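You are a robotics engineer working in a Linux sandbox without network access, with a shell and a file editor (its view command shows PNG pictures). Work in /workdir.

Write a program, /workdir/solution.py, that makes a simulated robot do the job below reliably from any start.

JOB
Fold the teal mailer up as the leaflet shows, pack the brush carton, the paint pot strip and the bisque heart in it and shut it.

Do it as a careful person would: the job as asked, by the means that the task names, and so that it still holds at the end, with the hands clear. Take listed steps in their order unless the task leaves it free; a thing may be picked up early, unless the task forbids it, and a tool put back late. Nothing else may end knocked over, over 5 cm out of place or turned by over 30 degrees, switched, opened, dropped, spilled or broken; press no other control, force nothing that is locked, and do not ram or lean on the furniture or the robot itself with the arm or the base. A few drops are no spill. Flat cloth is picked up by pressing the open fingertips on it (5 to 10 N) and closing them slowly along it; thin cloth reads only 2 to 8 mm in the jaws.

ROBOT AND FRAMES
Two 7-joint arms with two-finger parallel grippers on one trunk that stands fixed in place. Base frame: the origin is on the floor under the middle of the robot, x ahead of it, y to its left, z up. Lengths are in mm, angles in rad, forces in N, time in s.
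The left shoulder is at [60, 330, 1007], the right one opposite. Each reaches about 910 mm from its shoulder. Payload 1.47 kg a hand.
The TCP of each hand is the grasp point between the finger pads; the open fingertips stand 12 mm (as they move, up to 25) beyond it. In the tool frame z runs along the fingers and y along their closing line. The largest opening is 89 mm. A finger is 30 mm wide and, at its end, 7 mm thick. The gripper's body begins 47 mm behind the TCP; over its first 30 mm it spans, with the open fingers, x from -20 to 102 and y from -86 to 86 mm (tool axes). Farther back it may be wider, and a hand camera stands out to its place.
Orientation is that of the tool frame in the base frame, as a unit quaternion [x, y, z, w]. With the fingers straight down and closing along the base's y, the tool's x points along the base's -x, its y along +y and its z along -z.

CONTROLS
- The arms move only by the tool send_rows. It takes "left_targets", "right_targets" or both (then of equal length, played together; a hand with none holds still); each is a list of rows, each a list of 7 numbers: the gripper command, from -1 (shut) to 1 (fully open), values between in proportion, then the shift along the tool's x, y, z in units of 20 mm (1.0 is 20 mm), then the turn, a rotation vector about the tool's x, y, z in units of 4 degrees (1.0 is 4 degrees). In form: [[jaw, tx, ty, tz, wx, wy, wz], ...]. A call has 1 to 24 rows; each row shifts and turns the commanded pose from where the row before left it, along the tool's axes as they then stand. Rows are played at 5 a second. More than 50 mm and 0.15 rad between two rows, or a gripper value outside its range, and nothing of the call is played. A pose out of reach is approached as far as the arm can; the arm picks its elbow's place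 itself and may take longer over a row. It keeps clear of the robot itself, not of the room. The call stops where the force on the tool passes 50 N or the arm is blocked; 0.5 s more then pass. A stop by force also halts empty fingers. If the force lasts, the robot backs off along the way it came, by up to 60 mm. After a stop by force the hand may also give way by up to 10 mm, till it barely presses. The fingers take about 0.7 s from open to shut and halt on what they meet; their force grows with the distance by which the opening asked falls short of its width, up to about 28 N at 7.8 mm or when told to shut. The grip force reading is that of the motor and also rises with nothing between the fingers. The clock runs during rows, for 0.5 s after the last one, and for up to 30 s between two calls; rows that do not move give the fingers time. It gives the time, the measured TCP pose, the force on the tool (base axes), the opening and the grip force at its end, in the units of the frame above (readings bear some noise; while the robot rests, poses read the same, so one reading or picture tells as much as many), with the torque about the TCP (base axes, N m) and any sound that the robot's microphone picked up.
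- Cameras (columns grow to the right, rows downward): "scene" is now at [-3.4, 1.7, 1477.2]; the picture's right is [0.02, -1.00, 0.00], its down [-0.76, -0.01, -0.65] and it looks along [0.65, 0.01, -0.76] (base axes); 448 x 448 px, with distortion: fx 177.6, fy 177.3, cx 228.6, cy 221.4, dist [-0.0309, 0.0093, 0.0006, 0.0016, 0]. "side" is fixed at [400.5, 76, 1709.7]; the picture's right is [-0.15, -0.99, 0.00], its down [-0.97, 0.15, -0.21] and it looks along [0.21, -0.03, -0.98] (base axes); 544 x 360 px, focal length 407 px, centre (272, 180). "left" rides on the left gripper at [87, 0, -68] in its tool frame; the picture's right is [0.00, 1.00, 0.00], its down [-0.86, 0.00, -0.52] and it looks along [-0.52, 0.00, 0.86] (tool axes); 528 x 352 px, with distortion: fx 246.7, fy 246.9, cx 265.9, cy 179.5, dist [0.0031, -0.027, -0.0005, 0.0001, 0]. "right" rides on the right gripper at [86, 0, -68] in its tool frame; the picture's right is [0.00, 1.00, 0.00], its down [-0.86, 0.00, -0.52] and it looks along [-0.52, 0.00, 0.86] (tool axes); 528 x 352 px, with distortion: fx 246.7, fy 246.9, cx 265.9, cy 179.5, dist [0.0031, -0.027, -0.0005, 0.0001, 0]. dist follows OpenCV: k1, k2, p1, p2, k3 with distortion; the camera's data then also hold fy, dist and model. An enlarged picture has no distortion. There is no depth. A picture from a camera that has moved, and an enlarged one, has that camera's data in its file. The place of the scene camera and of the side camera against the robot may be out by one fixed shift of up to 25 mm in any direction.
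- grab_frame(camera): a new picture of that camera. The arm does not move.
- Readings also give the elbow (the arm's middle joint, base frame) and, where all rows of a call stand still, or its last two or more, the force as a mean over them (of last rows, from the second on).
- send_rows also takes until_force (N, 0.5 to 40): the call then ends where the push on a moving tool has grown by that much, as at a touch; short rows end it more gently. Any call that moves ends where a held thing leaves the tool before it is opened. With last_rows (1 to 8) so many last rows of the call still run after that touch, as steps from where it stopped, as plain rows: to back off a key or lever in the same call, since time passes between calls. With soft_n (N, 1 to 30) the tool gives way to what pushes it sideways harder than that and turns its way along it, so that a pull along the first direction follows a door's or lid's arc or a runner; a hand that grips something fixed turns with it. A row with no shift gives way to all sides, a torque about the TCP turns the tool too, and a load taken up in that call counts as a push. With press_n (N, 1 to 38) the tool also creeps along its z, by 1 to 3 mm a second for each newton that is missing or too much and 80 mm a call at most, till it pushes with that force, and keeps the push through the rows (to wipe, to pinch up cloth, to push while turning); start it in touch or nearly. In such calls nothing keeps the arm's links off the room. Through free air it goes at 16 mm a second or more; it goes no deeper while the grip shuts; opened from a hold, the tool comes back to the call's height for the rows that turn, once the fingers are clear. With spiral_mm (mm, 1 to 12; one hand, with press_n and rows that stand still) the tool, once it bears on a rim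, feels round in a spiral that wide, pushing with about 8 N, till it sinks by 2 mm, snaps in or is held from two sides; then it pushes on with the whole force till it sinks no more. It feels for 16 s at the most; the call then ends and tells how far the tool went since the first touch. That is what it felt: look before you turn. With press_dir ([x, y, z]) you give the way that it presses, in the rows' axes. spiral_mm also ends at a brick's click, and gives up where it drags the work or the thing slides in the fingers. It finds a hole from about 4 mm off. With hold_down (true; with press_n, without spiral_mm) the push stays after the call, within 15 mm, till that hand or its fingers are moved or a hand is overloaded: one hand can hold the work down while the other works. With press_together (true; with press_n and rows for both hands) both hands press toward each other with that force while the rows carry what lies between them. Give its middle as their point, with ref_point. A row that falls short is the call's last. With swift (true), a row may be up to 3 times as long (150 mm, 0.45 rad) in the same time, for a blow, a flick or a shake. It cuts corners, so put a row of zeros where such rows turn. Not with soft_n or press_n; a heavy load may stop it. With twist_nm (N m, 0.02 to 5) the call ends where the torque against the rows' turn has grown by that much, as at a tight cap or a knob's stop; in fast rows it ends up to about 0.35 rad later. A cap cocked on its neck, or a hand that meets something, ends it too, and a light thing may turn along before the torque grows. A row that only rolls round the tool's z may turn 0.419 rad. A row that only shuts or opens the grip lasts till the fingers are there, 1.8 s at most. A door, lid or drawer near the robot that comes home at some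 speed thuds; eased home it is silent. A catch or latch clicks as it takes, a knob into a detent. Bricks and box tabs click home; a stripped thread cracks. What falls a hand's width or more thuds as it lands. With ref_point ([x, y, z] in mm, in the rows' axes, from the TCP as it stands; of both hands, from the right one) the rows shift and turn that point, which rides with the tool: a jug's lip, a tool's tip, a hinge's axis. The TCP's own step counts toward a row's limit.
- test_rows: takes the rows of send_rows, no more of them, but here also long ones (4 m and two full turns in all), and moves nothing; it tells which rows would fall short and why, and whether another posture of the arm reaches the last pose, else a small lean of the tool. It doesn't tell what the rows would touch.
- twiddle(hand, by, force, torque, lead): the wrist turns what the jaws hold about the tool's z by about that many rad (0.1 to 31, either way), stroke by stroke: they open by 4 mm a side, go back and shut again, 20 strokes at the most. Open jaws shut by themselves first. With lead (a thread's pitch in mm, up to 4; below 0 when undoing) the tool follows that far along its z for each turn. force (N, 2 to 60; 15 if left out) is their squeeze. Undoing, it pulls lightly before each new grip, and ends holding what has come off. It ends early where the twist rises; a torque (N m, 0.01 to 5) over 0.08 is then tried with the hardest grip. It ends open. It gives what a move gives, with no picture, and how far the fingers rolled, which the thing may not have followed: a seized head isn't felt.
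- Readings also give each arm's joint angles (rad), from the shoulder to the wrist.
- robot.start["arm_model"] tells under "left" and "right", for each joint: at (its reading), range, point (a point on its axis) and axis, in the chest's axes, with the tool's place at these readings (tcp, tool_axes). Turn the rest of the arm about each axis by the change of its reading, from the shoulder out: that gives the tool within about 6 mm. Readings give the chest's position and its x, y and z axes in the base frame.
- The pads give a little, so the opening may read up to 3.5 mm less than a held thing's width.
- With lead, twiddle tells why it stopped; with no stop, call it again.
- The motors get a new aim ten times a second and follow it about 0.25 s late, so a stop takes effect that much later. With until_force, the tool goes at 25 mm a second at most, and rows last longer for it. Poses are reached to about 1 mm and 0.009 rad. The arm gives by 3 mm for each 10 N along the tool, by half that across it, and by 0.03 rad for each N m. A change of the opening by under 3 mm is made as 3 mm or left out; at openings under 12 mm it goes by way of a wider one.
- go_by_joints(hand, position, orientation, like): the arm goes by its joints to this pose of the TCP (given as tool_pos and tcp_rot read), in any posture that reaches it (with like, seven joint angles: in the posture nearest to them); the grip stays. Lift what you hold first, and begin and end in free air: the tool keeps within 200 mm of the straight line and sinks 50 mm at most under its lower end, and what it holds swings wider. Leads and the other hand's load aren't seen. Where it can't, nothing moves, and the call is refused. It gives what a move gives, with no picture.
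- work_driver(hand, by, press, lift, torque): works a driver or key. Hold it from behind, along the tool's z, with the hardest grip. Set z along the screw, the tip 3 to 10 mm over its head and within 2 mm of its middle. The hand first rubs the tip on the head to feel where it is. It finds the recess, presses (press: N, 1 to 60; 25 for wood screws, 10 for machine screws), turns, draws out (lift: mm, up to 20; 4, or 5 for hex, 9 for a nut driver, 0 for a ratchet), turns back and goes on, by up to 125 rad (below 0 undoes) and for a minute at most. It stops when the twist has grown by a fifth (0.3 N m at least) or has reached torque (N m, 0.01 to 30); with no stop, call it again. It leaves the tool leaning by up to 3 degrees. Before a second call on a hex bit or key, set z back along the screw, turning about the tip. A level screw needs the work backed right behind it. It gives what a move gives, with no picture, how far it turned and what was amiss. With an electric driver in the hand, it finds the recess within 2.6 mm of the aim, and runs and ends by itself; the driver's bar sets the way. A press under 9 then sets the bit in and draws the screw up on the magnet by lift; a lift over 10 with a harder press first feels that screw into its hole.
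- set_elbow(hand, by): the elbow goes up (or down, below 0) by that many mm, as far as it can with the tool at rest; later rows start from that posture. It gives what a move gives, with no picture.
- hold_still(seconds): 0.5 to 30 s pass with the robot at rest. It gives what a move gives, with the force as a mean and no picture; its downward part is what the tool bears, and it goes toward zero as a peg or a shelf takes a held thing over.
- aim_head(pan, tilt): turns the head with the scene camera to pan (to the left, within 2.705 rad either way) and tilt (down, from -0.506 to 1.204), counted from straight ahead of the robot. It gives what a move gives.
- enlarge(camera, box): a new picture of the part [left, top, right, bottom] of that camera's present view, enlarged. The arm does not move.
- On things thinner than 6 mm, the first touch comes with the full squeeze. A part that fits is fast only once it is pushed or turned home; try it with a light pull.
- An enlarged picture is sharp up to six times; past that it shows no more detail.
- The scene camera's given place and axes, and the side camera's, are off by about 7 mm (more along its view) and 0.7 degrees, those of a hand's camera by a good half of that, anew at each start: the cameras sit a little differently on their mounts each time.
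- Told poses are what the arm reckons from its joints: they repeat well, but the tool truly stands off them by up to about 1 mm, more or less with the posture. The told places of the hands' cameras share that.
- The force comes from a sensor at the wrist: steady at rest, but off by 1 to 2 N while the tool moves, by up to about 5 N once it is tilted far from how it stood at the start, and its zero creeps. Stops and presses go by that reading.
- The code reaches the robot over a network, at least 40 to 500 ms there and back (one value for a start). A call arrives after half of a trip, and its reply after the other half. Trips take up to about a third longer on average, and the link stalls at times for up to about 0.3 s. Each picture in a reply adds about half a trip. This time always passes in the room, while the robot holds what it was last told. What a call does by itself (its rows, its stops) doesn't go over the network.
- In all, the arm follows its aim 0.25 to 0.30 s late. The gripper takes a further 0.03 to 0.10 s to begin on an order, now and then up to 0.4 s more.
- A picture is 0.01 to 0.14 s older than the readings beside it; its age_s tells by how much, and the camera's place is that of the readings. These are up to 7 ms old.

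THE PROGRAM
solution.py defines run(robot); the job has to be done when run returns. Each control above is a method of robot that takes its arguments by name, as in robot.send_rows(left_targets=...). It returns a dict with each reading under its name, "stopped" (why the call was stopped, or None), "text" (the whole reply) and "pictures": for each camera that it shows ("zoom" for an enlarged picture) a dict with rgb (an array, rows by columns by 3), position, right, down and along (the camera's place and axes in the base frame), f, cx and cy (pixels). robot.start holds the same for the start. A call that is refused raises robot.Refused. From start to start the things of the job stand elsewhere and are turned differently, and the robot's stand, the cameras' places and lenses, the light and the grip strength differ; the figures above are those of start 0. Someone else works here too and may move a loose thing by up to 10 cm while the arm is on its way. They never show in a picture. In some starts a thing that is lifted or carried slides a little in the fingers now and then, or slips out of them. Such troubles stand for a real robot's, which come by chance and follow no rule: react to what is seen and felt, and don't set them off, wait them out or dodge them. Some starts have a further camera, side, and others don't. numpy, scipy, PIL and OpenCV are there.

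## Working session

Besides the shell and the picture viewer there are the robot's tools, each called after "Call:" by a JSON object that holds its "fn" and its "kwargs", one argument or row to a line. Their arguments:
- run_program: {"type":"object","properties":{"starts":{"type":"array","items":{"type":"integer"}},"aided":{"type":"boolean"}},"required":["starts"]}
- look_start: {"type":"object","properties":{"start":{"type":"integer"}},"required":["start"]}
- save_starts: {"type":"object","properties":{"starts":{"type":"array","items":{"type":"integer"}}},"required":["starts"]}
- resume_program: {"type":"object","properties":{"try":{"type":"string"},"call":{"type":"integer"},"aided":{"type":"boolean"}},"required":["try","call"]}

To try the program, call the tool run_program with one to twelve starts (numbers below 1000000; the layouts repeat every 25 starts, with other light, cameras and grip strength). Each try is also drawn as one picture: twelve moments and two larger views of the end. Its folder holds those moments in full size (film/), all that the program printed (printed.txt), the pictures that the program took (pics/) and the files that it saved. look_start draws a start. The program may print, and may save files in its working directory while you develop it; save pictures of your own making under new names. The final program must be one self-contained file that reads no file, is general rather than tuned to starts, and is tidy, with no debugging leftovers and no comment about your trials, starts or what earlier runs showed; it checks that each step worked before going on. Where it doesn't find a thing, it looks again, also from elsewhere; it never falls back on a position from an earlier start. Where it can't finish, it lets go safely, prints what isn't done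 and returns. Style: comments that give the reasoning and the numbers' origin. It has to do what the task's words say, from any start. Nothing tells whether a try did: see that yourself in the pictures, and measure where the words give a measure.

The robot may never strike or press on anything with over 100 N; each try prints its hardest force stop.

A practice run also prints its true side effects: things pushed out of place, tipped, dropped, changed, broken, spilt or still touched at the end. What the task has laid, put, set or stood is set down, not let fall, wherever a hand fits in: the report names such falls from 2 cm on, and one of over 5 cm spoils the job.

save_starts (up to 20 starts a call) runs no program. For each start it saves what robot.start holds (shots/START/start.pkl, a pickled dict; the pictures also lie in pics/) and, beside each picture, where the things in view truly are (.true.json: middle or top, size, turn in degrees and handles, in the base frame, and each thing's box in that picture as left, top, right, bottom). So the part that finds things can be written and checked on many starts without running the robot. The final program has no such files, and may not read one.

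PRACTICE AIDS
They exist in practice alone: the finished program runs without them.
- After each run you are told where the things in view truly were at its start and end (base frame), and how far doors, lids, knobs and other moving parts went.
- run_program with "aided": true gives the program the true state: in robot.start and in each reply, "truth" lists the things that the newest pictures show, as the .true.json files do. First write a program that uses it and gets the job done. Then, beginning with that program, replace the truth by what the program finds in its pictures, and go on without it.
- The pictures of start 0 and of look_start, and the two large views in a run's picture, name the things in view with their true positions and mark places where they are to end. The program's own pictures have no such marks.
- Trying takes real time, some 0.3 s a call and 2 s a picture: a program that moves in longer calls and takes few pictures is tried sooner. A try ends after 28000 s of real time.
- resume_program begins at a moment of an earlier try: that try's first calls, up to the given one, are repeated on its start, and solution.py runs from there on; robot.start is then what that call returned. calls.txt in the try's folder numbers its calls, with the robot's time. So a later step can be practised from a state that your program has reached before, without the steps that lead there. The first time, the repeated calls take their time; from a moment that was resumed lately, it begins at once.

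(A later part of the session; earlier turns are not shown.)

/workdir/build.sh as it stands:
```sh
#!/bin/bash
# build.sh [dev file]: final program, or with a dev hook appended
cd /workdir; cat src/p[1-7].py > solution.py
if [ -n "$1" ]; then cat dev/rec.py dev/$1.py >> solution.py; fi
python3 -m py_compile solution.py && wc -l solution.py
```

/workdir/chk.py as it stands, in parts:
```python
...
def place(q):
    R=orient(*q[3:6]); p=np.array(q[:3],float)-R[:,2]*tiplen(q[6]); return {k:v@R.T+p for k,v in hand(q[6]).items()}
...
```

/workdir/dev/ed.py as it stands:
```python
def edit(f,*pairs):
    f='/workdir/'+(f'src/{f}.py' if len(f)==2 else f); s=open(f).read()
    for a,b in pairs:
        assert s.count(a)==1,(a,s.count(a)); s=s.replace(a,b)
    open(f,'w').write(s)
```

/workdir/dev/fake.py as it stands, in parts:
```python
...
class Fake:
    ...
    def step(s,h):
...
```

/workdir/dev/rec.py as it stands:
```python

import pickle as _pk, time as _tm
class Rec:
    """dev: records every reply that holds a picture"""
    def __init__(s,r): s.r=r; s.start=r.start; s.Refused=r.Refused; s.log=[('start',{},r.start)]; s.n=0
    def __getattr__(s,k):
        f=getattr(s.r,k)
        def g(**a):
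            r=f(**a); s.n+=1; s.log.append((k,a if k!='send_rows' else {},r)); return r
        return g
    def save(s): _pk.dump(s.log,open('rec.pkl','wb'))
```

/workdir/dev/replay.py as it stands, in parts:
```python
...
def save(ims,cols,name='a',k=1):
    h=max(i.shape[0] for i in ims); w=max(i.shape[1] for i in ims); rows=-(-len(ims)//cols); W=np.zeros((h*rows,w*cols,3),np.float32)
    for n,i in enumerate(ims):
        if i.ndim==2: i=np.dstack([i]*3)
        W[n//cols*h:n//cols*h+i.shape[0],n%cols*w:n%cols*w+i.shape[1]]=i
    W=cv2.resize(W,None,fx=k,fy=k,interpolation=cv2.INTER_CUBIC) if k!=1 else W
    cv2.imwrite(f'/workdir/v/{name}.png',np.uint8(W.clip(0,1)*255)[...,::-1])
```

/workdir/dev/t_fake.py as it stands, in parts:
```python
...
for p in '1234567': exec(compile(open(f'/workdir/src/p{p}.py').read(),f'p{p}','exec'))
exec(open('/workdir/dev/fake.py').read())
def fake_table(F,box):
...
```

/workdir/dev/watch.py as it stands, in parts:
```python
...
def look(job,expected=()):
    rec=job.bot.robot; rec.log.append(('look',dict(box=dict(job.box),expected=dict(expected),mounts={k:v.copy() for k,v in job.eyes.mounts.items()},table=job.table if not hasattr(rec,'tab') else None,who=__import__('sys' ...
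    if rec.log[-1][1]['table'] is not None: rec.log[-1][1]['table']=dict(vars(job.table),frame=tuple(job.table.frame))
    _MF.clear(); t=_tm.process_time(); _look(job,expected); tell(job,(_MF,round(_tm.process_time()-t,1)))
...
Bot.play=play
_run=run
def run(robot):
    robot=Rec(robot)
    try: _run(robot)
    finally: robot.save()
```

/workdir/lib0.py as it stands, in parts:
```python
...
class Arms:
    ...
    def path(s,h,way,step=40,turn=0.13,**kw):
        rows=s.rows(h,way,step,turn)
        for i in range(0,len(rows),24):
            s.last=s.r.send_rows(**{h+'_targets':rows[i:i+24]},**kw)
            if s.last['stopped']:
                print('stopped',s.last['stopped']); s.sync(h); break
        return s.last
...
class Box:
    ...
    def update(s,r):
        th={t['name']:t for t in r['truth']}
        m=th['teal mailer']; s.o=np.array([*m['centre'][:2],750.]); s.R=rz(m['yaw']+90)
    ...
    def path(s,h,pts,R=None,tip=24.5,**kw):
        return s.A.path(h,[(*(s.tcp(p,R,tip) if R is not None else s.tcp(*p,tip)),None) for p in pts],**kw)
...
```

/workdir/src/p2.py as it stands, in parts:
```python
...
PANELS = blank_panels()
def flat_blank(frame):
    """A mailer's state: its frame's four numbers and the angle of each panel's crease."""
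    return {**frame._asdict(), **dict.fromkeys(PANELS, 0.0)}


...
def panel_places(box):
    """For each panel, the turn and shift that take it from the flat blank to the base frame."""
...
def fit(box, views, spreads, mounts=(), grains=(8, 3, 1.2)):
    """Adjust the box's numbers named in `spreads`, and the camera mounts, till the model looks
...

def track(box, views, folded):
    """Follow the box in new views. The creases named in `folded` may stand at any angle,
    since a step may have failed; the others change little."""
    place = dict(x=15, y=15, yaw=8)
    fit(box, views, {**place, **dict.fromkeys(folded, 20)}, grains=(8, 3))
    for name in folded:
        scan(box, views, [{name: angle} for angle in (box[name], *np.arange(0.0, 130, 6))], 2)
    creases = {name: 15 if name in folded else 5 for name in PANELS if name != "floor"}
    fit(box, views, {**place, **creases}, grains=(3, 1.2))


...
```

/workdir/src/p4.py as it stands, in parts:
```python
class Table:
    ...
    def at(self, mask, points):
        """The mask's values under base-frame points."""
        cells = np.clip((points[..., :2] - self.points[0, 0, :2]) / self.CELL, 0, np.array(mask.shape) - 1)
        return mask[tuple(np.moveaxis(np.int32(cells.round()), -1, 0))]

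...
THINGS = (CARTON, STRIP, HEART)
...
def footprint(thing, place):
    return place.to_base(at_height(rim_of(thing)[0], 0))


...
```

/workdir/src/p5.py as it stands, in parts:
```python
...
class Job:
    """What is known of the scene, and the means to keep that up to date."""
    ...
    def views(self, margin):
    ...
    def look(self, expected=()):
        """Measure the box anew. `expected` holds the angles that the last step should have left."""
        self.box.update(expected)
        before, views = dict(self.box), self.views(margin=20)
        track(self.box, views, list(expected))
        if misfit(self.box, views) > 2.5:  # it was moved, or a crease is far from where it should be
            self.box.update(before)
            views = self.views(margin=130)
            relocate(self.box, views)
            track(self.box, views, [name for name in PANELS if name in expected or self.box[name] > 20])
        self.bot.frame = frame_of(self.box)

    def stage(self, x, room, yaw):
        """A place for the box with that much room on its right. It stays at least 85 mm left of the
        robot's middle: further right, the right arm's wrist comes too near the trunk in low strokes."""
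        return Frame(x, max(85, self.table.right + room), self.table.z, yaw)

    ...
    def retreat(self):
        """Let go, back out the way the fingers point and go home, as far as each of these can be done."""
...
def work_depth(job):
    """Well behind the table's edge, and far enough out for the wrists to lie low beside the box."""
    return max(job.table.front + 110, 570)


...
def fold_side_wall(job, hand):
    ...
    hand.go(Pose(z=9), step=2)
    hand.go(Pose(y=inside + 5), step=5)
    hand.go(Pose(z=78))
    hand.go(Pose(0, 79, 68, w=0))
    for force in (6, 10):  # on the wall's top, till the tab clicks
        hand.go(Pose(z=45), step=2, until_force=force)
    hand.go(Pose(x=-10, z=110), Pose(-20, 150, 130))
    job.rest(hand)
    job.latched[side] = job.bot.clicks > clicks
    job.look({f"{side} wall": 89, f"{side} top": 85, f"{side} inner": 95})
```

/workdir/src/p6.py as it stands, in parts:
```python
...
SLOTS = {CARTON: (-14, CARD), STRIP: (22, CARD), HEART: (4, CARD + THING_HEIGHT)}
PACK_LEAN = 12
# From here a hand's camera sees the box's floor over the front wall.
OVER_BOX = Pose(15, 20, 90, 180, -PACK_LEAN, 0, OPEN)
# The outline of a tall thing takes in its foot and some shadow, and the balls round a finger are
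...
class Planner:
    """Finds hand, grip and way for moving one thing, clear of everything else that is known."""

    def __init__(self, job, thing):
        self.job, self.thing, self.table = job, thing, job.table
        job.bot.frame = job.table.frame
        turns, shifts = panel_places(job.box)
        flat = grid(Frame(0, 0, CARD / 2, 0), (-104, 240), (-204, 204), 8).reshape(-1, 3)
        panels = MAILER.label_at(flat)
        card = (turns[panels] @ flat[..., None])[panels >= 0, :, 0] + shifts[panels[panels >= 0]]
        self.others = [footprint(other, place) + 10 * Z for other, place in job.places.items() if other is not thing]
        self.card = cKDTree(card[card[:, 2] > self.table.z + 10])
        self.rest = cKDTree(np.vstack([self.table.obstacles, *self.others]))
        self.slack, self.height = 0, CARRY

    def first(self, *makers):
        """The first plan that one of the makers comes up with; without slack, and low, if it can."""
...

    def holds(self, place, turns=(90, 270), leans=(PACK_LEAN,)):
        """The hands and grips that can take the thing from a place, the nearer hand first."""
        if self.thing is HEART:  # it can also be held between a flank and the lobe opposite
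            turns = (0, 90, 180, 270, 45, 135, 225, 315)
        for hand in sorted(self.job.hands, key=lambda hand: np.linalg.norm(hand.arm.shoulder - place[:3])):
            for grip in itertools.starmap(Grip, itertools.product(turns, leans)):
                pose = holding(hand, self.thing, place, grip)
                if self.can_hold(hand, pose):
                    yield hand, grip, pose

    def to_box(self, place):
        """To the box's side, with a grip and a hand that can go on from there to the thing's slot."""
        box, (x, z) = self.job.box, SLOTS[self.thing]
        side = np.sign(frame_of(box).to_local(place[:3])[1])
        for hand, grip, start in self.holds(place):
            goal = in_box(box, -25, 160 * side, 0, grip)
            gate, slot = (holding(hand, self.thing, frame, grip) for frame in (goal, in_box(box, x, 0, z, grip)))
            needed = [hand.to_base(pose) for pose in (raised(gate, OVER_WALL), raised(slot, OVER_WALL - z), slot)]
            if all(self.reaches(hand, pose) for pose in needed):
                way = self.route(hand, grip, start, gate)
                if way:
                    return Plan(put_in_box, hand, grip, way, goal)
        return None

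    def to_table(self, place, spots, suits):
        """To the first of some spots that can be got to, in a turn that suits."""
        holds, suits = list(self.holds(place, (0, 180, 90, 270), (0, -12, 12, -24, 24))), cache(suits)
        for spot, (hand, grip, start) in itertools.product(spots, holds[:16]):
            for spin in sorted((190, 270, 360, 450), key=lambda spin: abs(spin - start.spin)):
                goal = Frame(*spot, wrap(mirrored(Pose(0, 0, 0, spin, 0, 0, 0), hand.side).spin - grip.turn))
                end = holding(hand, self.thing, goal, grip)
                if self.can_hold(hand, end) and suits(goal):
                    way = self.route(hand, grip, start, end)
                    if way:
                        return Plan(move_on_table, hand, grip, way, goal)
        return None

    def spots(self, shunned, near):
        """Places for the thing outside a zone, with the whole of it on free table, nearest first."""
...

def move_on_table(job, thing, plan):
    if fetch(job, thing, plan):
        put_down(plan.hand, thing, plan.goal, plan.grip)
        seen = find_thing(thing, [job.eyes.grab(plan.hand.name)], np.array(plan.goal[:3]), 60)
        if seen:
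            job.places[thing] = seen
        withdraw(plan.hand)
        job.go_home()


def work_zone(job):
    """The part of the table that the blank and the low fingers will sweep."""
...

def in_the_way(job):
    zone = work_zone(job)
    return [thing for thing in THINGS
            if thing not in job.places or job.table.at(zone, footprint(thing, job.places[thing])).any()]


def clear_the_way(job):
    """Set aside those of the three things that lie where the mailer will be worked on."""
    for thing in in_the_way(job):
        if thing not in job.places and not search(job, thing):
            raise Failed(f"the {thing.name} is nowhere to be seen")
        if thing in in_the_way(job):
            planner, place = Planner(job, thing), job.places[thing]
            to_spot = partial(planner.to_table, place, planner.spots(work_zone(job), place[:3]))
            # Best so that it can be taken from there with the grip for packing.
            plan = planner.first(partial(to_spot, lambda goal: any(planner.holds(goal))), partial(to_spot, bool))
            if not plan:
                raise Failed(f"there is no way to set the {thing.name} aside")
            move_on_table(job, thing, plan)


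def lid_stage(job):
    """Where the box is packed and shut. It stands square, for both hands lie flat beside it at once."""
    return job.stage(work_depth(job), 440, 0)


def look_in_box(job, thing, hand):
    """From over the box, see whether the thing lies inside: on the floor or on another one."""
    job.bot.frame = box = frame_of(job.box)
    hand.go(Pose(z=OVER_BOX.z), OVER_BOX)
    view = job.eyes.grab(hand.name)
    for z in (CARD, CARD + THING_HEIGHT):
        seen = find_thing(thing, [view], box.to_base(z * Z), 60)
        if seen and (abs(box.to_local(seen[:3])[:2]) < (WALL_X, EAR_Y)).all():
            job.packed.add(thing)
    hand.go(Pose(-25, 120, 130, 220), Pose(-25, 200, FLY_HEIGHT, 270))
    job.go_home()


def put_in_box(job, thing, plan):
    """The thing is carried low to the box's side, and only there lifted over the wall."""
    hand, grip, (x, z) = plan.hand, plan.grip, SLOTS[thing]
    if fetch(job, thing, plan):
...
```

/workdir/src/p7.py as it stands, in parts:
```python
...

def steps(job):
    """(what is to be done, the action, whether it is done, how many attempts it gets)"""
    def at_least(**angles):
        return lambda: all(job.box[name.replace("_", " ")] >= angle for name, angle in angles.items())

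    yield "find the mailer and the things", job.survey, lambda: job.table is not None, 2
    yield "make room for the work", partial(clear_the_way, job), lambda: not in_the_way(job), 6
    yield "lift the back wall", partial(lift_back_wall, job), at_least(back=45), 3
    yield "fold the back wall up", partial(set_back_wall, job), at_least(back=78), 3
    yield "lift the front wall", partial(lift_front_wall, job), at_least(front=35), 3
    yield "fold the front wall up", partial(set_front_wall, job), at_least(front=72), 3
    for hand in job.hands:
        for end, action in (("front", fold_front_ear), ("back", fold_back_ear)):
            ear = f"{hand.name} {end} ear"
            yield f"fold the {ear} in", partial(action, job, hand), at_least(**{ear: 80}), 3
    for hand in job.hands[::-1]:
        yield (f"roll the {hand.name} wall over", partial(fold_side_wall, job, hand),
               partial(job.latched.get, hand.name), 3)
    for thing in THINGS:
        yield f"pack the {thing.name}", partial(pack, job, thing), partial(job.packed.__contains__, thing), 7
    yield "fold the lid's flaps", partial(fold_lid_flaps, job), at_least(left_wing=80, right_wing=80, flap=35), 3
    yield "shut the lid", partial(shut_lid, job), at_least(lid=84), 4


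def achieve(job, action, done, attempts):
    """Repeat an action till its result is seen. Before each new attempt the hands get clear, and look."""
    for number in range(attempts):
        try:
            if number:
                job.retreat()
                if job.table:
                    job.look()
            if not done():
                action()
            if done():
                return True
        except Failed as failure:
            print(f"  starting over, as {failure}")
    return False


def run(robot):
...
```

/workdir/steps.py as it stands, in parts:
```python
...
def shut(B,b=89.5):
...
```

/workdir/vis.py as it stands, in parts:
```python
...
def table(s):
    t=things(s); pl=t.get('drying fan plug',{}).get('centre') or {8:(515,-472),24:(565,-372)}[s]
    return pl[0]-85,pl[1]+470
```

Call:
{"fn": "run_program", "kwargs": {
  "starts": [12],
  "aided": true
}}

```text
start 12: the program ran to its end; ended at 838 s after 520 calls; force stops 0; side effects: none; picture: runs/050_start12/film.png
truly, at the start (base frame, mm): teal mailer middle [577.0, 56.0, 751.0], turned -93.0 degrees; brush carton middle [738.0, -177.0, 758.0], turned 134.0 degrees; teal mailer inside top [581.0, 56.0, 753.0], turned -93.0 degrees; paint pot strip middle [717.0, 236.0, 758.0], turned -71.0 degrees; bisque heart middle [645.0, -281.0, 758.0], turned 4.0 degrees; teal mailer left front ear middle [511.0, 159.0, 751.0], turned to -0.0 degrees (shut 90.0, open 0.0); teal mailer front wall middle [504.0, 60.0, 751.0], turned to 0.0 degrees (shut 90.0, open 0.0); teal mailer right front ear middle [499.0, -39.0, 751.0], turned to -0.0 degrees (shut 90.0, open 0.0); teal mailer right inner wall middle [568.0, -119.0, 751.0], turned to -0.0 degrees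 (shut 90.0, open 0.0); teal mailer left outer wall middle [584.0, 168.0, 751.0], turned to -0.0 degrees (shut 90.0, open 0.0); teal mailer left wall top middle [585.0, 200.0, 751.0], turned to -0.0 degrees (shut 90.0, open 0.0); teal mailer right wall top middle [569.0, -88.0, 751.0], turned to -0.0 degrees (shut 90.0, open 0.0); teal mailer left inner wall middle [587.0, 231.0, 751.0], turned to -0.0 degrees (shut 90.0, open 0.0); teal mailer right outer wall middle [571.0, -56.0, 751.0], turned to -0.0 degrees (shut 90.0, open 0.0); drying fan plug middle [515.0, -422.0, 865.0], turned 0.0 degrees; teal mailer left back ear middle [655.0, 151.0, 751.0], turned to 0.0 degrees (shut 90.0, open 0.0)
truly, at the end (base frame, mm): teal mailer middle [574.0, 109.0, 751.0], turned -90.0 degrees; brush carton middle [562.0, 111.0, 761.0], turned 90.0 degrees; teal mailer inside top [578.0, 109.0, 753.0], turned -90.0 degrees; paint pot strip middle [596.0, 111.0, 761.0], turned -89.0 degrees; bisque heart middle [577.0, 112.0, 777.0], turned -179.0 degrees; teal mailer right wall top middle [573.0, 29.0, 808.0], turned to 90.9 degrees (shut 90.0, open 0.0); teal mailer left wall top middle [574.0, 189.0, 808.0], turned to 91.0 degrees (shut 90.0, open 0.0); teal mailer right outer wall middle [573.0, 26.0, 780.0], turned to 89.5 degrees (shut 90.0, open 0.0); teal mailer right front ear middle [547.0, 29.0, 779.0], turned to 89.3 degrees (shut 90.0, open 0.0); teal mailer left outer wall middle [574.0, 193.0, 780.0], turned to 89.5 degrees (shut 90.0, open 0.0); teal mailer right inner wall middle [573.0, 33.0, 781.0], turned to 88.3 degrees (shut 90.0, open 0.0); teal mailer left front ear middle [548.0, 189.0, 779.0], turned to 89.3 degrees (shut 90.0, open 0.0); teal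 mailer left inner wall middle [574.0, 185.0, 781.0], turned to 88.2 degrees (shut 90.0, open 0.0); teal mailer right back ear middle [599.0, 29.0, 778.0], turned to 89.4 degrees (shut 90.0, open 0.0); teal mailer right lid wing middle [575.0, 42.0, 787.0], turned to 103.3 degrees (shut 90.0, open 0.0); teal mailer left lid wing middle [576.0, 179.0, 786.0], turned to 95.2 degrees (shut 90.0, open 0.0)
truly, parts that move: teal mailer left front ear turns from 90 (shut) to 0 (open) degrees: -0 at the start, -5.9 to 158 on the way, 89.3 at the end; teal mailer front wall turns from 90 (shut) to 0 (open) degrees: 0 at the start, -2.2 to 137.6 on the way, 89.2 at the end; teal mailer right front ear turns from 90 (shut) to 0 (open) degrees: -0 at the start, -5.9 to 169.7 on the way, 89.3 at the end; teal mailer right inner wall turns from 90 (shut) to 0 (open) degrees: -0 at the start, -0 to 109.8 on the way, 88.3 at the end; teal mailer left outer wall turns from 90 (shut) to 0 (open) degrees: -0 at the start, -2.2 to 90.5 on the way, 89.5 at the end; teal mailer left wall top turns from 90 (shut) to 0 (open) degrees: -0 at the start, -0 to 99.3 on the way, 91 at the end; teal mailer right wall top turns from 90 (shut) to 0 (open) degrees: -0 at the start, -0 to 91 on the way, 90.9 at the end; teal mailer left inner wall turns from 90 (shut) to 0 (open) degrees: -0 at the start, -0 to 109.1 on the way, 88.2 at the end
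e=96 rfe=100/89 rbe=98/90 rw=90/90 rt=97/91 ri=2/88 mf ([0.39], 1.3)
    [342 t=539] (569,87,20.4) err(0.9,0.5,0.4) F=91/90 B=86/89 lfe=90/89 lbe=98 lw=90 lt=73 li=71/88 rfe=100/89 rbe=98/89 rw=90/90 rt=97/91 ri=1/88 mf ([0.45], 1.6)
pack the brush carton
    [348 t=545] (570,112,0.0) err(0.8,0.3,0.0) F=91/90 B=87/89 lfe=90/89 lbe=99 lw=92 lt=73 li=71/88 rfe=100/89 rbe=98/89 rw=91/90 rt=98/91 ri=2/88 mf ([0.46], 1.3)
    [361 t=561] (570,112,-0.0) err(1.4,0.2,-0.0) F=90 B=88 lfe=90/89 lbe=98 lw=91/90 lt=74/91 li=71/88 rfe=100/89 rbe=98 rw=91/90 rt=99/91 ri=3/88 mf ([0.44], 1.3)
    [361] fetch brush carton right Grip(turn=270, lean=12) put_in_box [545.0, -48.0, 750.0, -90.0] z 33
    [375 t=595] (570,112,-0.3) err(1.3,0.4,-0.3) F=90/90 B=88/89 lfe=90 lbe=98 lw=92 lt=74 li=71/88 rfe=102/89 rbe=98/89 rw=90/90 rt=101/91 ri=3/88 mf ([0.19], 1.2)
pack the paint pot strip
    [389 t=617] (571,113,-0.0) err(1.7,0.5,-0.0) F=91 B=88 lfe=90/89 lbe=98 lw=91/90 lt=73/91 li=71/88 rfe=102/89 rbe=98 rw=92/90 rt=102/91 ri=4/88 mf ([0.87], 1.8)
    [389] fetch paint pot strip left Grip(turn=270, lean=12) put_in_box [546.0, 273.0, 750.0, -90.0] z 33
    [401 t=635] (570,112,0.3) err(1.2,-0.2,0.3) F=91/90 B=89/89 lfe=90/89 lbe=98/89 lw=91/90 lt=75/91 li=71/88 rfe=102 rbe=98 rw=92 rt=102 mf ([0.89], 1.2)
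pack the bisque heart
    [415 t=657] (572,112,0.5) err(1.4,0.9,0.5) F=91 B=89 lfe=90/89 lbe=98 lw=91/90 lt=75/91 li=71/88 rfe=101/89 rbe=97 rw=92/90 rt=102/91 ri=7/88 mf ([1.03], 1.8)
    [415] fetch bisque heart right Grip(turn=0, lean=12) put_in_box [549.0, -48.0, 750.0, 180.0] z 33
    [428 t=681] (572,112,0.1) err(1.2,1.1,0.1) F=91/90 B=89/89 lfe=90 lbe=98 lw=92 lt=74 li=71/88 rfe=101/89 rbe=97/89 rw=90/90 rt=102/91 ri=7/88 mf ([0.95], 2.3)
fold the lid's flaps
    [442 t=704] (573,112,0.5) err(1.6,0.7,0.5) F=91 B=89 lfe=90/89 lbe=98 lw=91/90 lt=74/91 li=71/88 rfe=101/89 rbe=97 rw=92/90 rt=103/91 ri=7/88 mf ([0.83], 1.8)
    [453] STOP stopped in row 3 (right hand): the held thing left the tool; the commanded pose is now the measured one
    [482 t=763] (574,110,1.0) err(0.9,0.4,1.0) F=92 B=92 T=55/53 lfe=90 lbe=98 lw=91/90 lt=74/91 li=71 lwg=98/95 rfe=101/89 rbe=97/89 rw=91/90 rt=104/91 ri=9/88 rwg=106/104 mf ([1.14], 2.9)
shut the lid
    [520 t=838] (575,110,0.1) err(0.6,0.7,0.1) F=90 B=93 L=90 T=126 lfe=90/89 lbe=98 lw=91/90 lt=74/91 li=71/88 lwg=98/95 rfe=101/89 rbe=97/89 rw=90/90 rt=105/91 ri=9/88 rwg=106/103 mf ([0.33], 2.5)
The mailer is folded, packed and shut.
```

View /workdir/runs/050_start12/film.png

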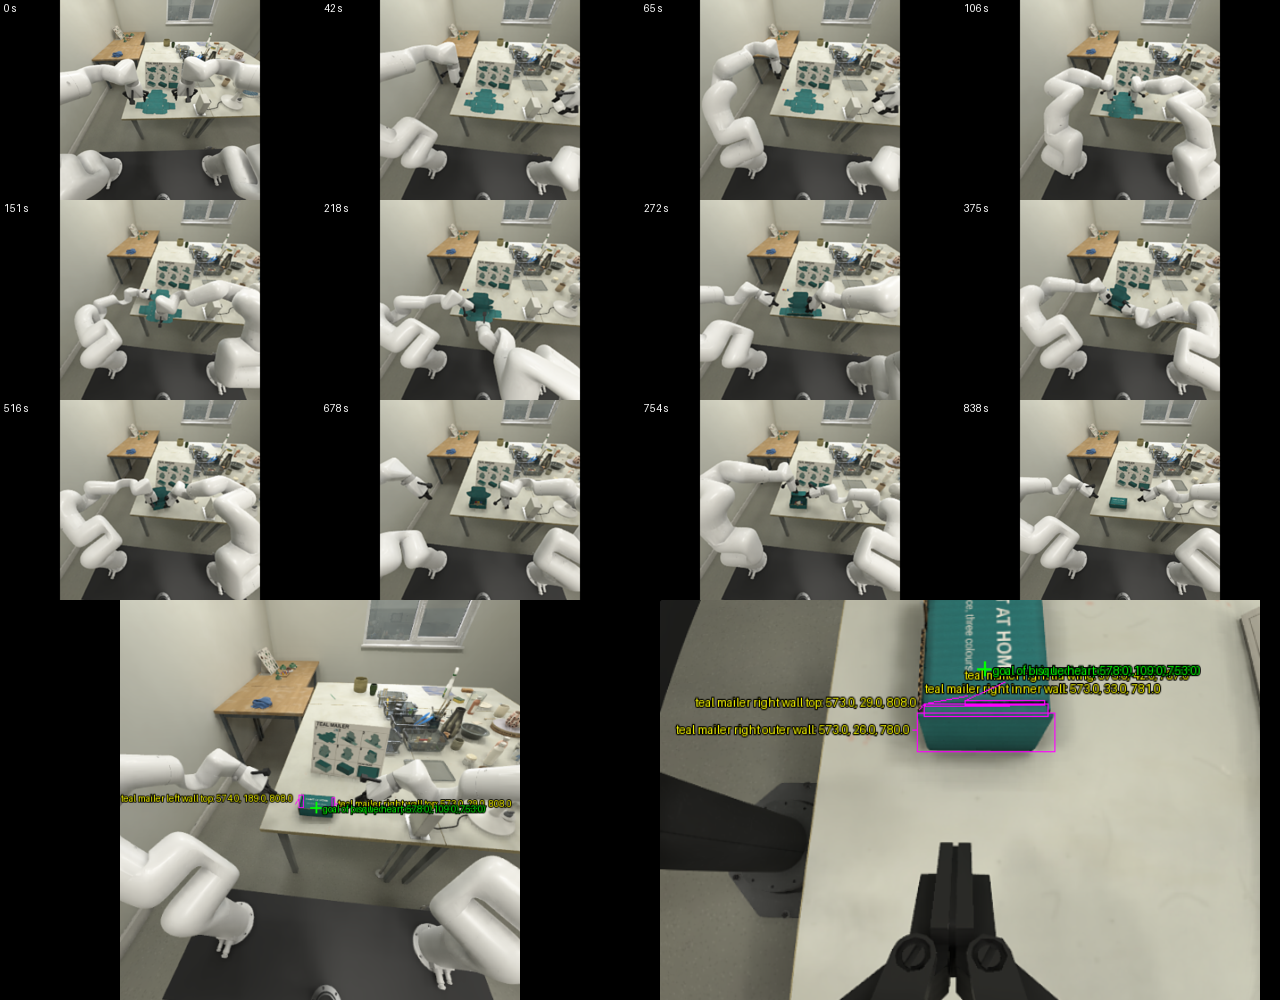

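```bash
cd /workdir; head -62 runs/050_start12/printed.txt | cut -c1-220; ls -la runs/050_start12 | head -20; df -h /workdir | tail -1
```

```text
find the mailer and the things
    [21 t=31] (577,56,-3.0) err(-0.6,0.3,-0.0) mf [0.18, 0.23, 0.04]
    table 749.5 431 370 -328 {'brush': [739.0, -176.0, -45.0], 'paint': [716.0, 236.0, -70.0], 'bisqu': [646.0, -280.0, 4.0]}
make room for the work
    [21] fetch paint pot strip left Grip(turn=0, lean=0) move_on_table [772.0, 288.0, 750.0, -90.0] z 30
lift the back wall
    [45 t=82] (578,56,-3.0) err(-0.4,0.1,-0.0) mf ([0.17], 2.0)
    [53 t=92] (578,56,-3.0) err(-0.1,-0.4,-0.0) mf ([0.5], 2.1)
    [64 t=110] (498,75,0.3) err(0.8,-0.7,0.3) mf ([0.37], 2.0)
    [70 t=114] (498,75,0.2) err(1.0,-0.7,0.2) mf ([0.48], 2.5)
    [80 t=126] (494,81,-1.0) err(0.6,-0.5,-0.0) mf ([0.38], 3.1)
    [104 t=175] (483,83,-0.3) err(-0.2,0.8,0.7) B=67/68 rt=-7/-0 mf ([1.68], 2.5)
fold the back wall up
    [115 t=201] (480,82,-0.7) err(-0.8,1.2,0.3) B=83 lbe=-9/-12 mf ([0.33], 2.5)
lift the front wall
    [134 t=232] (483,81,1.4) err(0.2,0.9,0.4) F=48/48 B=81/83 lbe=-12/-12 rbe=-9 mf ([0.16], 1.6)
fold the front wall up
    [151 t=262] (487,79,3.5) err(-0.1,0.7,0.5) F=81/80 B=82 lbe=-13/-12 rbe=-15 mf ([0.19], 1.8)
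fold the left front ear in
    [167 t=287] (568,88,20.1) err(0.5,0.4,0.1) F=90/89 B=82/81 lbe=-11 rbe=-15/-12 mf ([0.28], 1.8)
    [180 t=304] (572,79,20.4) err(0.8,-0.2,0.4) F=90/90 B=78/78 lfe=90/88 lbe=-12/-12 rbe=-13/-12 mf ([0.18], 1.9)
fold the left back ear in
    [194 t=324] (572,78,20.5) err(0.3,-1.2,0.5) F=91/90 B=84/84 lfe=89/88 lbe=94/94 rbe=-14/-12 mf ([0.29], 1.7)
fold the right front ear in
    [208 t=342] (572,79,20.6) err(0.5,-0.5,0.6) F=81 B=83 lfe=88/88 lbe=95/94 rbe=-14 mf ([0.31], 2.6)
    [220 t=362] (569,133,-25.4) err(0.1,0.2,0.6) F=90/90 B=79/78 lfe=87/88 lbe=98/94 rbe=-12/-12 mf ([0.3], 1.8)
    [234 t=380] (570,134,-25.1) err(0.7,1.0,0.9) F=90/90 B=77/78 lfe=86/88 lbe=101/94 rfe=102/95 rbe=-12/-12 mf ([0.33], 1.9)
fold the right back ear in
    [248 t=400] (570,135,-25.2) err(0.5,1.2,0.8) F=90/90 B=83/84 lfe=86/88 lbe=103/94 rfe=100/95 rbe=97/95 mf ([0.42], 1.8)
roll the right wall over
    [285 t=454] (569,135,-25.7) err(-0.4,1.7,0.3) F=91/90 B=85/88 lfe=86/88 lbe=106/93 rfe=100/90 rbe=97 rw=90 rt=97 ri=1/88 mf ([0.43], 3.0)
roll the left wall over
    [293 t=467] (570,134,-25.7) err(0.0,1.3,0.3) F=90 B=86 lfe=91/88 lbe=98 rfe=100/90 rbe=98/90 rw=90/90 rt=97/91 ri=1/88 mf ([0.42], 1.9)
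    [307 t=488] (568,87,20.5) err(0.8,0.9,0.5) F=91/90 B=86/89 lfe=90/88 lbe=96 rfe=100/89 rbe=98/90 rw=90/90 rt=97/91 ri=2/88 mf ([0.39], 1.3)
    [342 t=539] (569,87,20.4) err(0.9,0.5,0.4) F=91/90 B=86/89 lfe=90/89 lbe=98 lw=90 lt=73 li=71/88 rfe=100/89 rbe=98/89 rw=90/90 rt=97/91 ri=1/88 mf ([0.45], 1.6)
pack the brush carton
    [348 t=545] (570,112,0.0) err(0.8,0.3,0.0) F=91/90 B=87/89 lfe=90/89 lbe=99 lw=92 lt=73 li=71/88 rfe=100/89 rbe=98/89 rw=91/90 rt=98/91 ri=2/88 mf ([0.46], 1.3)
    [361 t=561] (570,112,-0.0) err(1.4,0.2,-0.0) F=90 B=88 lfe=90/89 lbe=98 lw=91/90 lt=74/91 li=71/88 rfe=100/89 rbe=98 rw=91/90 rt=99/91 ri=3/88 mf ([0.44], 1.3)
    [361] fetch brush carton right Grip(turn=270, lean=12) put_in_box [545.0, -48.0, 750.0, -90.0] z 33
    [375 t=595] (570,112,-0.3) err(1.3,0.4,-0.3) F=90/90 B=88/89 lfe=90 lbe=98 lw=92 lt=74 li=71/88 rfe=102/89 rbe=98/89 rw=90/90 rt=101/91 ri=3/88 mf ([0.19], 1.2)
pack the paint pot strip
    [389 t=617] (571,113,-0.0) err(1.7,0.5,-0.0) F=91 B=88 lfe=90/89 lbe=98 lw=91/90 lt=73/91 li=71/88 rfe=102/89 rbe=98 rw=92/90 rt=102/91 ri=4/88 mf ([0.87], 1.8)
    [389] fetch paint pot strip left Grip(turn=270, lean=12) put_in_box [546.0, 273.0, 750.0, -90.0] z 33
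    [401 t=635] (570,112,0.3) err(1.2,-0.2,0.3) F=91/90 B=89/89 lfe=90/89 lbe=98/89 lw=91/90 lt=75/91 li=71/88 rfe=102 rbe=98 rw=92 rt=102 mf ([0.89], 1.2)
pack the bisque heart
    [415 t=657] (572,112,0.5) err(1.4,0.9,0.5) F=91 B=89 lfe=90/89 lbe=98 lw=91/90 lt=75/91 li=71/88 rfe=101/89 rbe=97 rw=92/90 rt=102/91 ri=7/88 mf ([1.03], 1.8)
    [415] fetch bisque heart right Grip(turn=0, lean=12) put_in_box [549.0, -48.0, 750.0, 180.0] z 33
    [428 t=681] (572,112,0.1) err(1.2,1.1,0.1) F=91/90 B=89/89 lfe=90 lbe=98 lw=92 lt=74 li=71/88 rfe=101/89 rbe=97/89 rw=90/90 rt=102/91 ri=7/88 mf ([0.95], 2.3)
fold the lid's flaps
    [442 t=704] (573,112,0.5) err(1.6,0.7,0.5) F=91 B=89 lfe=90/89 lbe=98 lw=91/90 lt=74/91 li=71/88 rfe=101/89 rbe=97 rw=92/90 rt=103/91 ri=7/88 mf ([0.83], 1.8)
    [453] STOP stopped in row 3 (right hand): the held thing left the tool; the commanded pose is now the measured one
    [482 t=763] (574,110,1.0) err(0.9,0.4,1.0) F=92 B=92 T=55/53 lfe=90 lbe=98 lw=91/90 lt=74/91 li=71 lwg=98/95 rfe=101/89 rbe=97/89 rw=91/90 rt=104/91 ri=9/88 rwg=106/104 mf ([1.14], 2.9)
shut the lid
    [520 t=838] (575,110,0.1) err(0.6,0.7,0.1) F=90 B=93 L=90 T=126 lfe=90/89 lbe=98 lw=91/90 lt=74/91 li=71/88 lwg=98/95 rfe=101/89 rbe=97/89 rw=90/90 rt=105/91 ri=9/88 rwg=106/103 mf ([0.33], 2.5)
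The mailer is folded, packed and shut.
total 66152
drwxr-xr-x  4 agent agent     4096 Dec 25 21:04 .
drwxr-xr-x 62 agent agent     4096 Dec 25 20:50 ..
-rw-r--r--  1 agent agent    11538 Jan  1  1970 calls.txt
drwxr-xr-x  2 agent agent     4096 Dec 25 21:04 film
-rw-r--r--  1 agent agent  1056040 Jan  1  1970 film.png
drwxr-xr-x  2 agent agent    12288 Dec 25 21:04 pics
-rw-r--r--  1 agent agent     4923 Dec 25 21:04 printed.txt
-rw-r--r--  1 agent agent 66538655 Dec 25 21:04 rec.pkl
-rw-r--r--  1 agent agent    97216 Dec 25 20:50 solution.py
/dev/vda        252G  2.5G   79G   3% /
```

```bash
cd /workdir; python3 - <<'E'
import sys; sys.path.insert(0,'/workdir/dev')
from ed import edit
edit('p2',("""def track(box, views, folded):
    \"\"\"Follow the box in new views. The creases named in `folded` may stand at any angle,
    since a step may have failed; the others change little.\"\"\"
""","""def track(box, views, folded):
    \"\"\"Follow the box in new views. The creases named in `folded` may stand at any angle, since a
    step may have failed. Others change little, and those folded into the box's inside can't be seen.\"\"\"
"""),
("""    creases = {name: 15 if name in folded else 5 for name in PANELS if name != "floor"}
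    fit(box, views, {**place, **creases}, grains=(3, 1.2))
""","""    seen = [name for name in list(PANELS)[1:] if name in ("front", "back", "lid") or box[name] < 30]
    fit(box, views, {**place, **dict.fromkeys(seen, 5), **dict.fromkeys(folded, 15)}, grains=(3, 1.2))
"""))
edit('p5',("""            track(self.box, views, [name for name in PANELS if name in expected or self.box[name] > 20])
""","""            track(self.box, views, [*expected, *(name for name in ("back", "front") if self.box[name] > 20)])
"""),
("""    job.latched[side] = job.bot.clicks > clicks
    job.look({f"{side} wall": 89, f"{side} top": 85, f"{side} inner": 95})
""","""    job.latched[side] = job.bot.clicks > clicks
    job.box.update({f"{side} {part}": 90 for part in ("front ear", "back ear", "top", "inner")})
    job.look({f"{side} wall": 90})
"""))
edit('p6',
("""    def __init__(self, job, thing):
        self.job, self.thing, self.table = job, thing, job.table
        job.bot.frame = job.table.frame
        turns, shifts = panel_places(job.box)
""","""    def __init__(self, job, thing, box):
        self.job, self.thing, self.box, self.table = job, thing, box, job.table
        job.bot.frame = job.table.frame
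        turns, shifts = panel_places(box)
"""),
("""    def holds(self, place, turns=(90, 270), leans=(PACK_LEAN,)):
""","""    def holds(self, place, turns=(0, 180, 90, 270), leans=(0, -12, 12, -24, 24)):
"""),
("""        box, (x, z) = self.job.box, SLOTS[self.thing]
""","""        box, (x, z) = self.box, SLOTS[self.thing]
"""),
("""        for hand, grip, start in self.holds(place):
""","""        for hand, grip, start in self.holds(place, *PACK_GRIPS):
"""),
("""PACK_LEAN = 12
""","""PACK_LEAN = 12
PACK_GRIPS = (90, 270), (PACK_LEAN,)  # turns and leans
"""),
("""list(self.holds(place, (0, 180, 90, 270), (0, -12, 12, -24, 24))), cache(suits)""","""list(self.holds(place)), cache(suits)"""),
("""def in_the_way(job):
    zone = work_zone(job)
    return [thing for thing in THINGS
            if thing not in job.places or job.table.at(zone, footprint(thing, job.places[thing])).any()]
""","""def lid_stage(job):
    \"\"\"Where the box is packed and shut. It stands square, for both hands lie flat beside it at once.\"\"\"
    return job.stage(work_depth(job), 440, 0)


def packing_planner(job, thing):
    \"\"\"A planner for the time when the open box will stand at that place.\"\"\"
    walls = [name for name in PANELS if name.split()[-1] not in ("floor", "lid", "flap", "wing")]
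    return Planner(job, thing, {**flat_blank(lid_stage(job)), **dict.fromkeys(walls, 90)})


def in_the_way(job):
    \"\"\"The things that lie where the mailer will be worked on, or that the box would bar the way to.\"\"\"
    zone = work_zone(job)

    def stays(thing, place):
        planner = packing_planner(job, thing)
        return not job.table.at(zone, footprint(thing, place)).any() and planner.first(lambda: any(planner.holds(place)))

    return [thing for thing in THINGS if thing not in job.places or not stays(thing, job.places[thing])]
"""),
("""    \"\"\"Set aside those of the three things that lie where the mailer will be worked on.\"\"\"
""","""    \"\"\"Set aside the things that are in the way; best so that they can go straight to the box later.\"\"\"
"""),
("""            planner, place = Planner(job, thing), job.places[thing]
            to_spot = partial(planner.to_table, place, planner.spots(work_zone(job), place[:3]))
            # Best so that it can be taken from there with the grip for packing.
            plan = planner.first(partial(to_spot, lambda goal: any(planner.holds(goal))), partial(to_spot, bool))
""","""            planner, later, place = Planner(job, thing, job.box), packing_planner(job, thing), job.places[thing]
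            to_spot = partial(planner.to_table, place, planner.spots(work_zone(job), place[:3]))
            plan = planner.first(partial(to_spot, later.to_box), partial(to_spot, lambda goal: any(later.holds(goal))))
"""),
("""            move_on_table(job, thing, plan)


def lid_stage(job):
    \"\"\"Where the box is packed and shut. It stands square, for both hands lie flat beside it at once.\"\"\"
    return job.stage(work_depth(job), 440, 0)
""","""            move_on_table(job, thing, plan)
"""),
("""    planner, place = Planner(job, thing), job.places[thing]
    box = frame_of""","""    planner, place = Planner(job, thing, job.box), job.places[thing]
    box = frame_of"""))
edit('p7',("""    \"\"\"(what is to be done, the action, whether it is done, how many attempts it gets)\"\"\"
    def at_least(**angles):
        return lambda: all(job.box[name.replace("_", " ")] >= angle for name, angle in angles.items())

    yield "find the mailer and the things", job.survey, lambda: job.table is not None, 2
    yield "make room for the work", partial(clear_the_way, job), lambda: not in_the_way(job), 6
    yield "lift the back wall", partial(lift_back_wall, job), at_least(back=45), 3
    yield "fold the back wall up", partial(set_back_wall, job), at_least(back=78), 3
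    yield "lift the front wall", partial(lift_front_wall, job), at_least(front=35), 3
    yield "fold the front wall up", partial(set_front_wall, job), at_least(front=72), 3
    for hand in job.hands:
        for end, action in (("front", fold_front_ear), ("back", fold_back_ear)):
            ear = f"{hand.name} {end} ear"
            yield f"fold the {ear} in", partial(action, job, hand), at_least(**{ear: 80}), 3
    for hand in job.hands[::-1]:
        yield (f"roll the {hand.name} wall over", partial(fold_side_wall, job, hand),
               partial(job.latched.get, hand.name), 3)
    for thing in THINGS:
        yield f"pack the {thing.name}", partial(pack, job, thing), partial(job.packed.__contains__, thing), 7
    yield "fold the lid's flaps", partial(fold_lid_flaps, job), at_least(left_wing=80, right_wing=80, flap=35), 3
    yield "shut the lid", partial(shut_lid, job), at_least(lid=84), 4


def achieve(job, action, done, attempts):
    \"\"\"Repeat an action till its result is seen. Before each new attempt the hands get clear, and look.\"\"\"
    for number in range(attempts):
        try:
            if number:
                job.retreat()
                if job.table:
                    job.look()
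            if not done():
                action()
            if done():
                return True
        except Failed as failure:
            print(f"  starting over, as {failure}")
    return False


def run(robot):
    job = Job(robot)
    to_do = list(steps(job))
    while to_do:
        print(to_do[0][0])
        if not achieve(job, *to_do[0][1:]):
            with suppress(Failed):
                job.retreat()
            print("Not done:", "; ".join(what for what, *_ in to_do))
            return
""","""    yield Step("find the mailer and the things", job.survey, check=lambda: job.table, attempts=2)
    yield Step("make room for the work", partial(clear_the_way, job), check=lambda: not in_the_way(job), attempts=6)
    yield Step("lift the back wall", partial(lift_back_wall, job), {"back": 45})
    yield Step("fold the back wall up", partial(set_back_wall, job), {"back": 78})
    yield Step("lift the front wall", partial(lift_front_wall, job), {"front": 35})
    yield Step("fold the front wall up", partial(set_front_wall, job), {"front": 72})
    for hand in job.hands:
        for end, action in (("front", fold_front_ear), ("back", fold_back_ear)):
            ear = f"{hand.name} {end} ear"
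            yield Step(f"fold the {ear} in", partial(action, job, hand), {ear: 80})
    for hand in job.hands[::-1]:
        wall = f"{hand.name} wall"
        yield Step(f"roll the {wall} over", partial(fold_side_wall, job, hand), {wall: 82},
                   partial(job.latched.get, hand.name))
    for thing in THINGS:
        yield Step(f"pack the {thing.name}", partial(pack, job, thing),
                   check=partial(job.packed.__contains__, thing), attempts=7)
    yield Step("fold the lid's flaps", partial(fold_lid_flaps, job), {"left wing": 80, "right wing": 80, "flap": 35})
    yield Step("shut the lid", partial(shut_lid, job), {"lid": 84})


def achieve(job, step):
    \"\"\"Repeat a step till its result is seen. Before each new attempt the hands get clear, and look.\"\"\"
    def done():
        return all(job.box[name] >= least for name, least in step.creases.items()) and step.check()

    for number in range(step.attempts):
        try:
            if number:
                job.retreat()
                if job.table:
                    job.look({name: job.box[name] for name in step.creases})
            if not done():
                step.action()
            if done():
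                return True
        except Failed as failure:
            print(f"  starting over, as {failure}")
    return False


def run(robot):
    job = Job(robot)
    to_do = list(steps(job))
    while to_do:
        print(to_do[0].what)
        if not achieve(job, to_do[0]):
            with suppress(Failed):
                job.retreat()
            print("Not done:", "; ".join(step.what for step in to_do))
            return
"""),
("""def steps(job):
""","""# A step is done when its creases stand at their least angles and its check holds.
Step = namedtuple("Step", "what action creases check attempts", defaults=({}, lambda: True, 4))


def steps(job):
"""))
edit('dev/watch.py',("""_run=run
def run(robot):
    robot=Rec(robot)
    try: _run(robot)
    finally: robot.save()
""","""_run=run; _print=print; _LOG=[]
def print(*a,**k):
    s=' '.join(map(str,a)); _LOG.append(s)
    if s.startswith(('  st','Not','The')): _print(s[:160])
def run(robot):
    robot=Rec(robot)
    try: _run(robot)
    finally: open('log.txt','w').write('\\n'.join(_LOG)+'\\n'); robot.save()
"""))
E
export OMP_NUM_THREADS=1 OPENBLAS_NUM_THREADS=1; (TO=550 python3 dev/t_fake.py 0 1 2 3 4 5 6 7 8 9 10 11 > /tmp/f1.txt 2>&1 &) ; TO=550 python3 dev/t_fake.py 24 13 14 15 16 17 18 19 20 21 22 23 > /tmp/f2.txt 2>&1; sleep 5; cat /tmp/f1.txt /tmp/f2.txt | sed -E 's/[a-z_]+:[0-9]+ r:NEAR=2[5-9][0-9]( \| )?//g; s/[a-z_]+:[0-9]+ [lr]:J7=0.[12][0-9]( \| )?//g; s/shut_lid:94 l:NOPOSTURE=0//' | grep -v '^ *$' | cut -c1-330
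```

```text
0 E480.0 yc98.0 t=719 cpu=15 carton:r90/0>(76,-290) strip:l270/-12>(316,214) carton:r90/12>box strip:l270/-12>(76,238) strip:l90/12>box heart:r0/12>box 
1 E430.0 yc-2.0 t=691 cpu=14 carton:r0/0>(246,-238) carton:r90/12>box strip:l180/12>(126,266) strip:l270/12>box heart:r0/12>box 
2 E480.0 yc98.0 t=715 cpu=17 strip:l270/-12>(316,238) heart:r0/0>(52,-266) carton:r180/-12>(76,-122) carton:l90/12>box strip:l90/12>box heart:r0/12>box 
3 E430.0 yc148.0 t=678 cpu=12 strip:l0/0>(342,236) carton:r270/12>box strip:l90/12>box heart:r315/24>(126,-124) heart:l0/12>box 
4 E430.0 yc98.0 t=667 cpu=11 strip:l0/0>(342,238) carton:r270/12>box strip:l90/12>box heart:r0/12>box 
5 E430.0 yc-2.0 t=673 cpu=14 strip:l90/-12>(366,218) carton:r90/12>box strip:l270/12>box heart:r180/12>box 
6 E430.0 yc98.0 t=686 cpu=12 strip:l0/0>(342,238) carton:r0/0>(126,-122) carton:r90/12>box strip:l90/12>box heart:r90/12>box 
7 E480.0 yc98.0 t=730 cpu=14 strip:l90/-12>(316,214) carton:r90/12>box strip:l90/-12>(76,238) strip:l270/12>box heart:r270/-24>(76,-122) heart:r90/12>box 
      fetch:217 r:J4straight=0.59
8 E430 yc-2 t=697 cpu=16 strip:l90/-12>(366,218) carton:r0/-24>(126,-94) carton:r270/12>box strip:l270/12>box heart:r0/12>box 
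      fetch:206 r:LEAF=11 | fetch:207 r:LEAF=3 | fetch:212 r:LEAF=3 | fetch:216 r:LEAF=3
9 E430.0 yc-2.0 t=684 cpu=16 strip:l90/-12>(366,218) carton:r90/12>box strip:l270/12>box heart:r0/12>box 
10 E430.0 yc-2.0 t=674 cpu=14 strip:l0/-12>(54,-262) carton:r270/12>box strip:r90/12>box heart:r0/12>box 
11 E430.0 yc48.0 t=654 cpu=11 strip:l0/0>(342,240) carton:r90/12>box strip:l270/12>box heart:r90/12>box 
24 E480 yc98 t=685 cpu=15 strip:l0/24>(316,214) carton:r90/12>box strip:l180/-12>(76,238) strip:l270/12>box heart:r270/12>box 
      fetch:217 r:BOX=12
13 E430.0 yc48.0 t=663 cpu=12 strip:l0/0>(342,240) carton:r90/12>box strip:l270/12>box heart:r180/12>box 
14 E430.0 yc48.0 t=666 cpu=14 strip:l0/0>(342,240) carton:r90/12>box strip:l90/12>box heart:r0/12>box 
      fetch:217 r:ITEMbi=11
15 E430.0 yc98.0 t=659 cpu=12 strip:l0/0>(342,238) carton:r90/12>box strip:l270/12>box heart:r180/12>box 
16 E430.0 yc148.0 t=718 cpu=13 heart:r0/0>(78,-292) carton:r180/24>(126,-124) carton:l270/12>box strip:l0/0>(126,236) strip:l270/12>box heart:r0/12>box 
      look_in_box:288 r:J4straight=0.63 | 
17 E430.0 yc98.0 t=666 cpu=11 strip:l0/0>(342,238) carton:r90/12>box strip:l90/12>box heart:r180/12>box 
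      drag_by_notches:149 r:J7=0.06 | fetch:217 r:LEAF=10 | 
18 E430.0 yc-52.0 t=733 cpu=103 strip:l0/-12>(366,268) carton:r90/12>box strip:l0/-12>(294,268) strip:l90/12>box heart:r0/12>box 
19 E480.0 yc-2.0 t=689 cpu=19 strip:l270/24>(52,-310) carton:r90/12>box strip:r270/12>box heart:r0/24>(76,-94) heart:r0/12>box 
20 E480.0 yc98.0 t=698 cpu=14 carton:r0/0>(76,-122) carton:r270/12>box strip:l0/-12>(76,238) strip:l270/12>box heart:r180/12>box 
21 E430.0 yc48.0 t=705 cpu=15 carton:r270/-24>(126,-120) carton:r90/12>box strip:l0/0>(126,240) strip:l270/12>box heart:r0/12>box 
      fetch:207 r:ARMPOST=14 | fetch:212 r:ARMPOST=14 | fetch:216 r:ARMPOST=22 | fetch:217 r:ITEMbi=11
22 E430.0 yc148.0 t=702 cpu=14 strip:l0/0>(342,236) carton:r270/12>box strip:l270/12>box heart:r270/12>box 
      drag_by_pressing:174 r:J7=0.08 | drag_by_pressing:176 r:J7=0.08 | look_in_box:288 r:J4straight=0.63 | 
23 E430.0 yc-2.0 t=658 cpu=17 strip:l90/-12>(366,218) carton:r90/12>box strip:l270/12>box heart:r45/12>box 
```

```bash
cd /workdir; ./build.sh watch
```

```text
2025 solution.py
```

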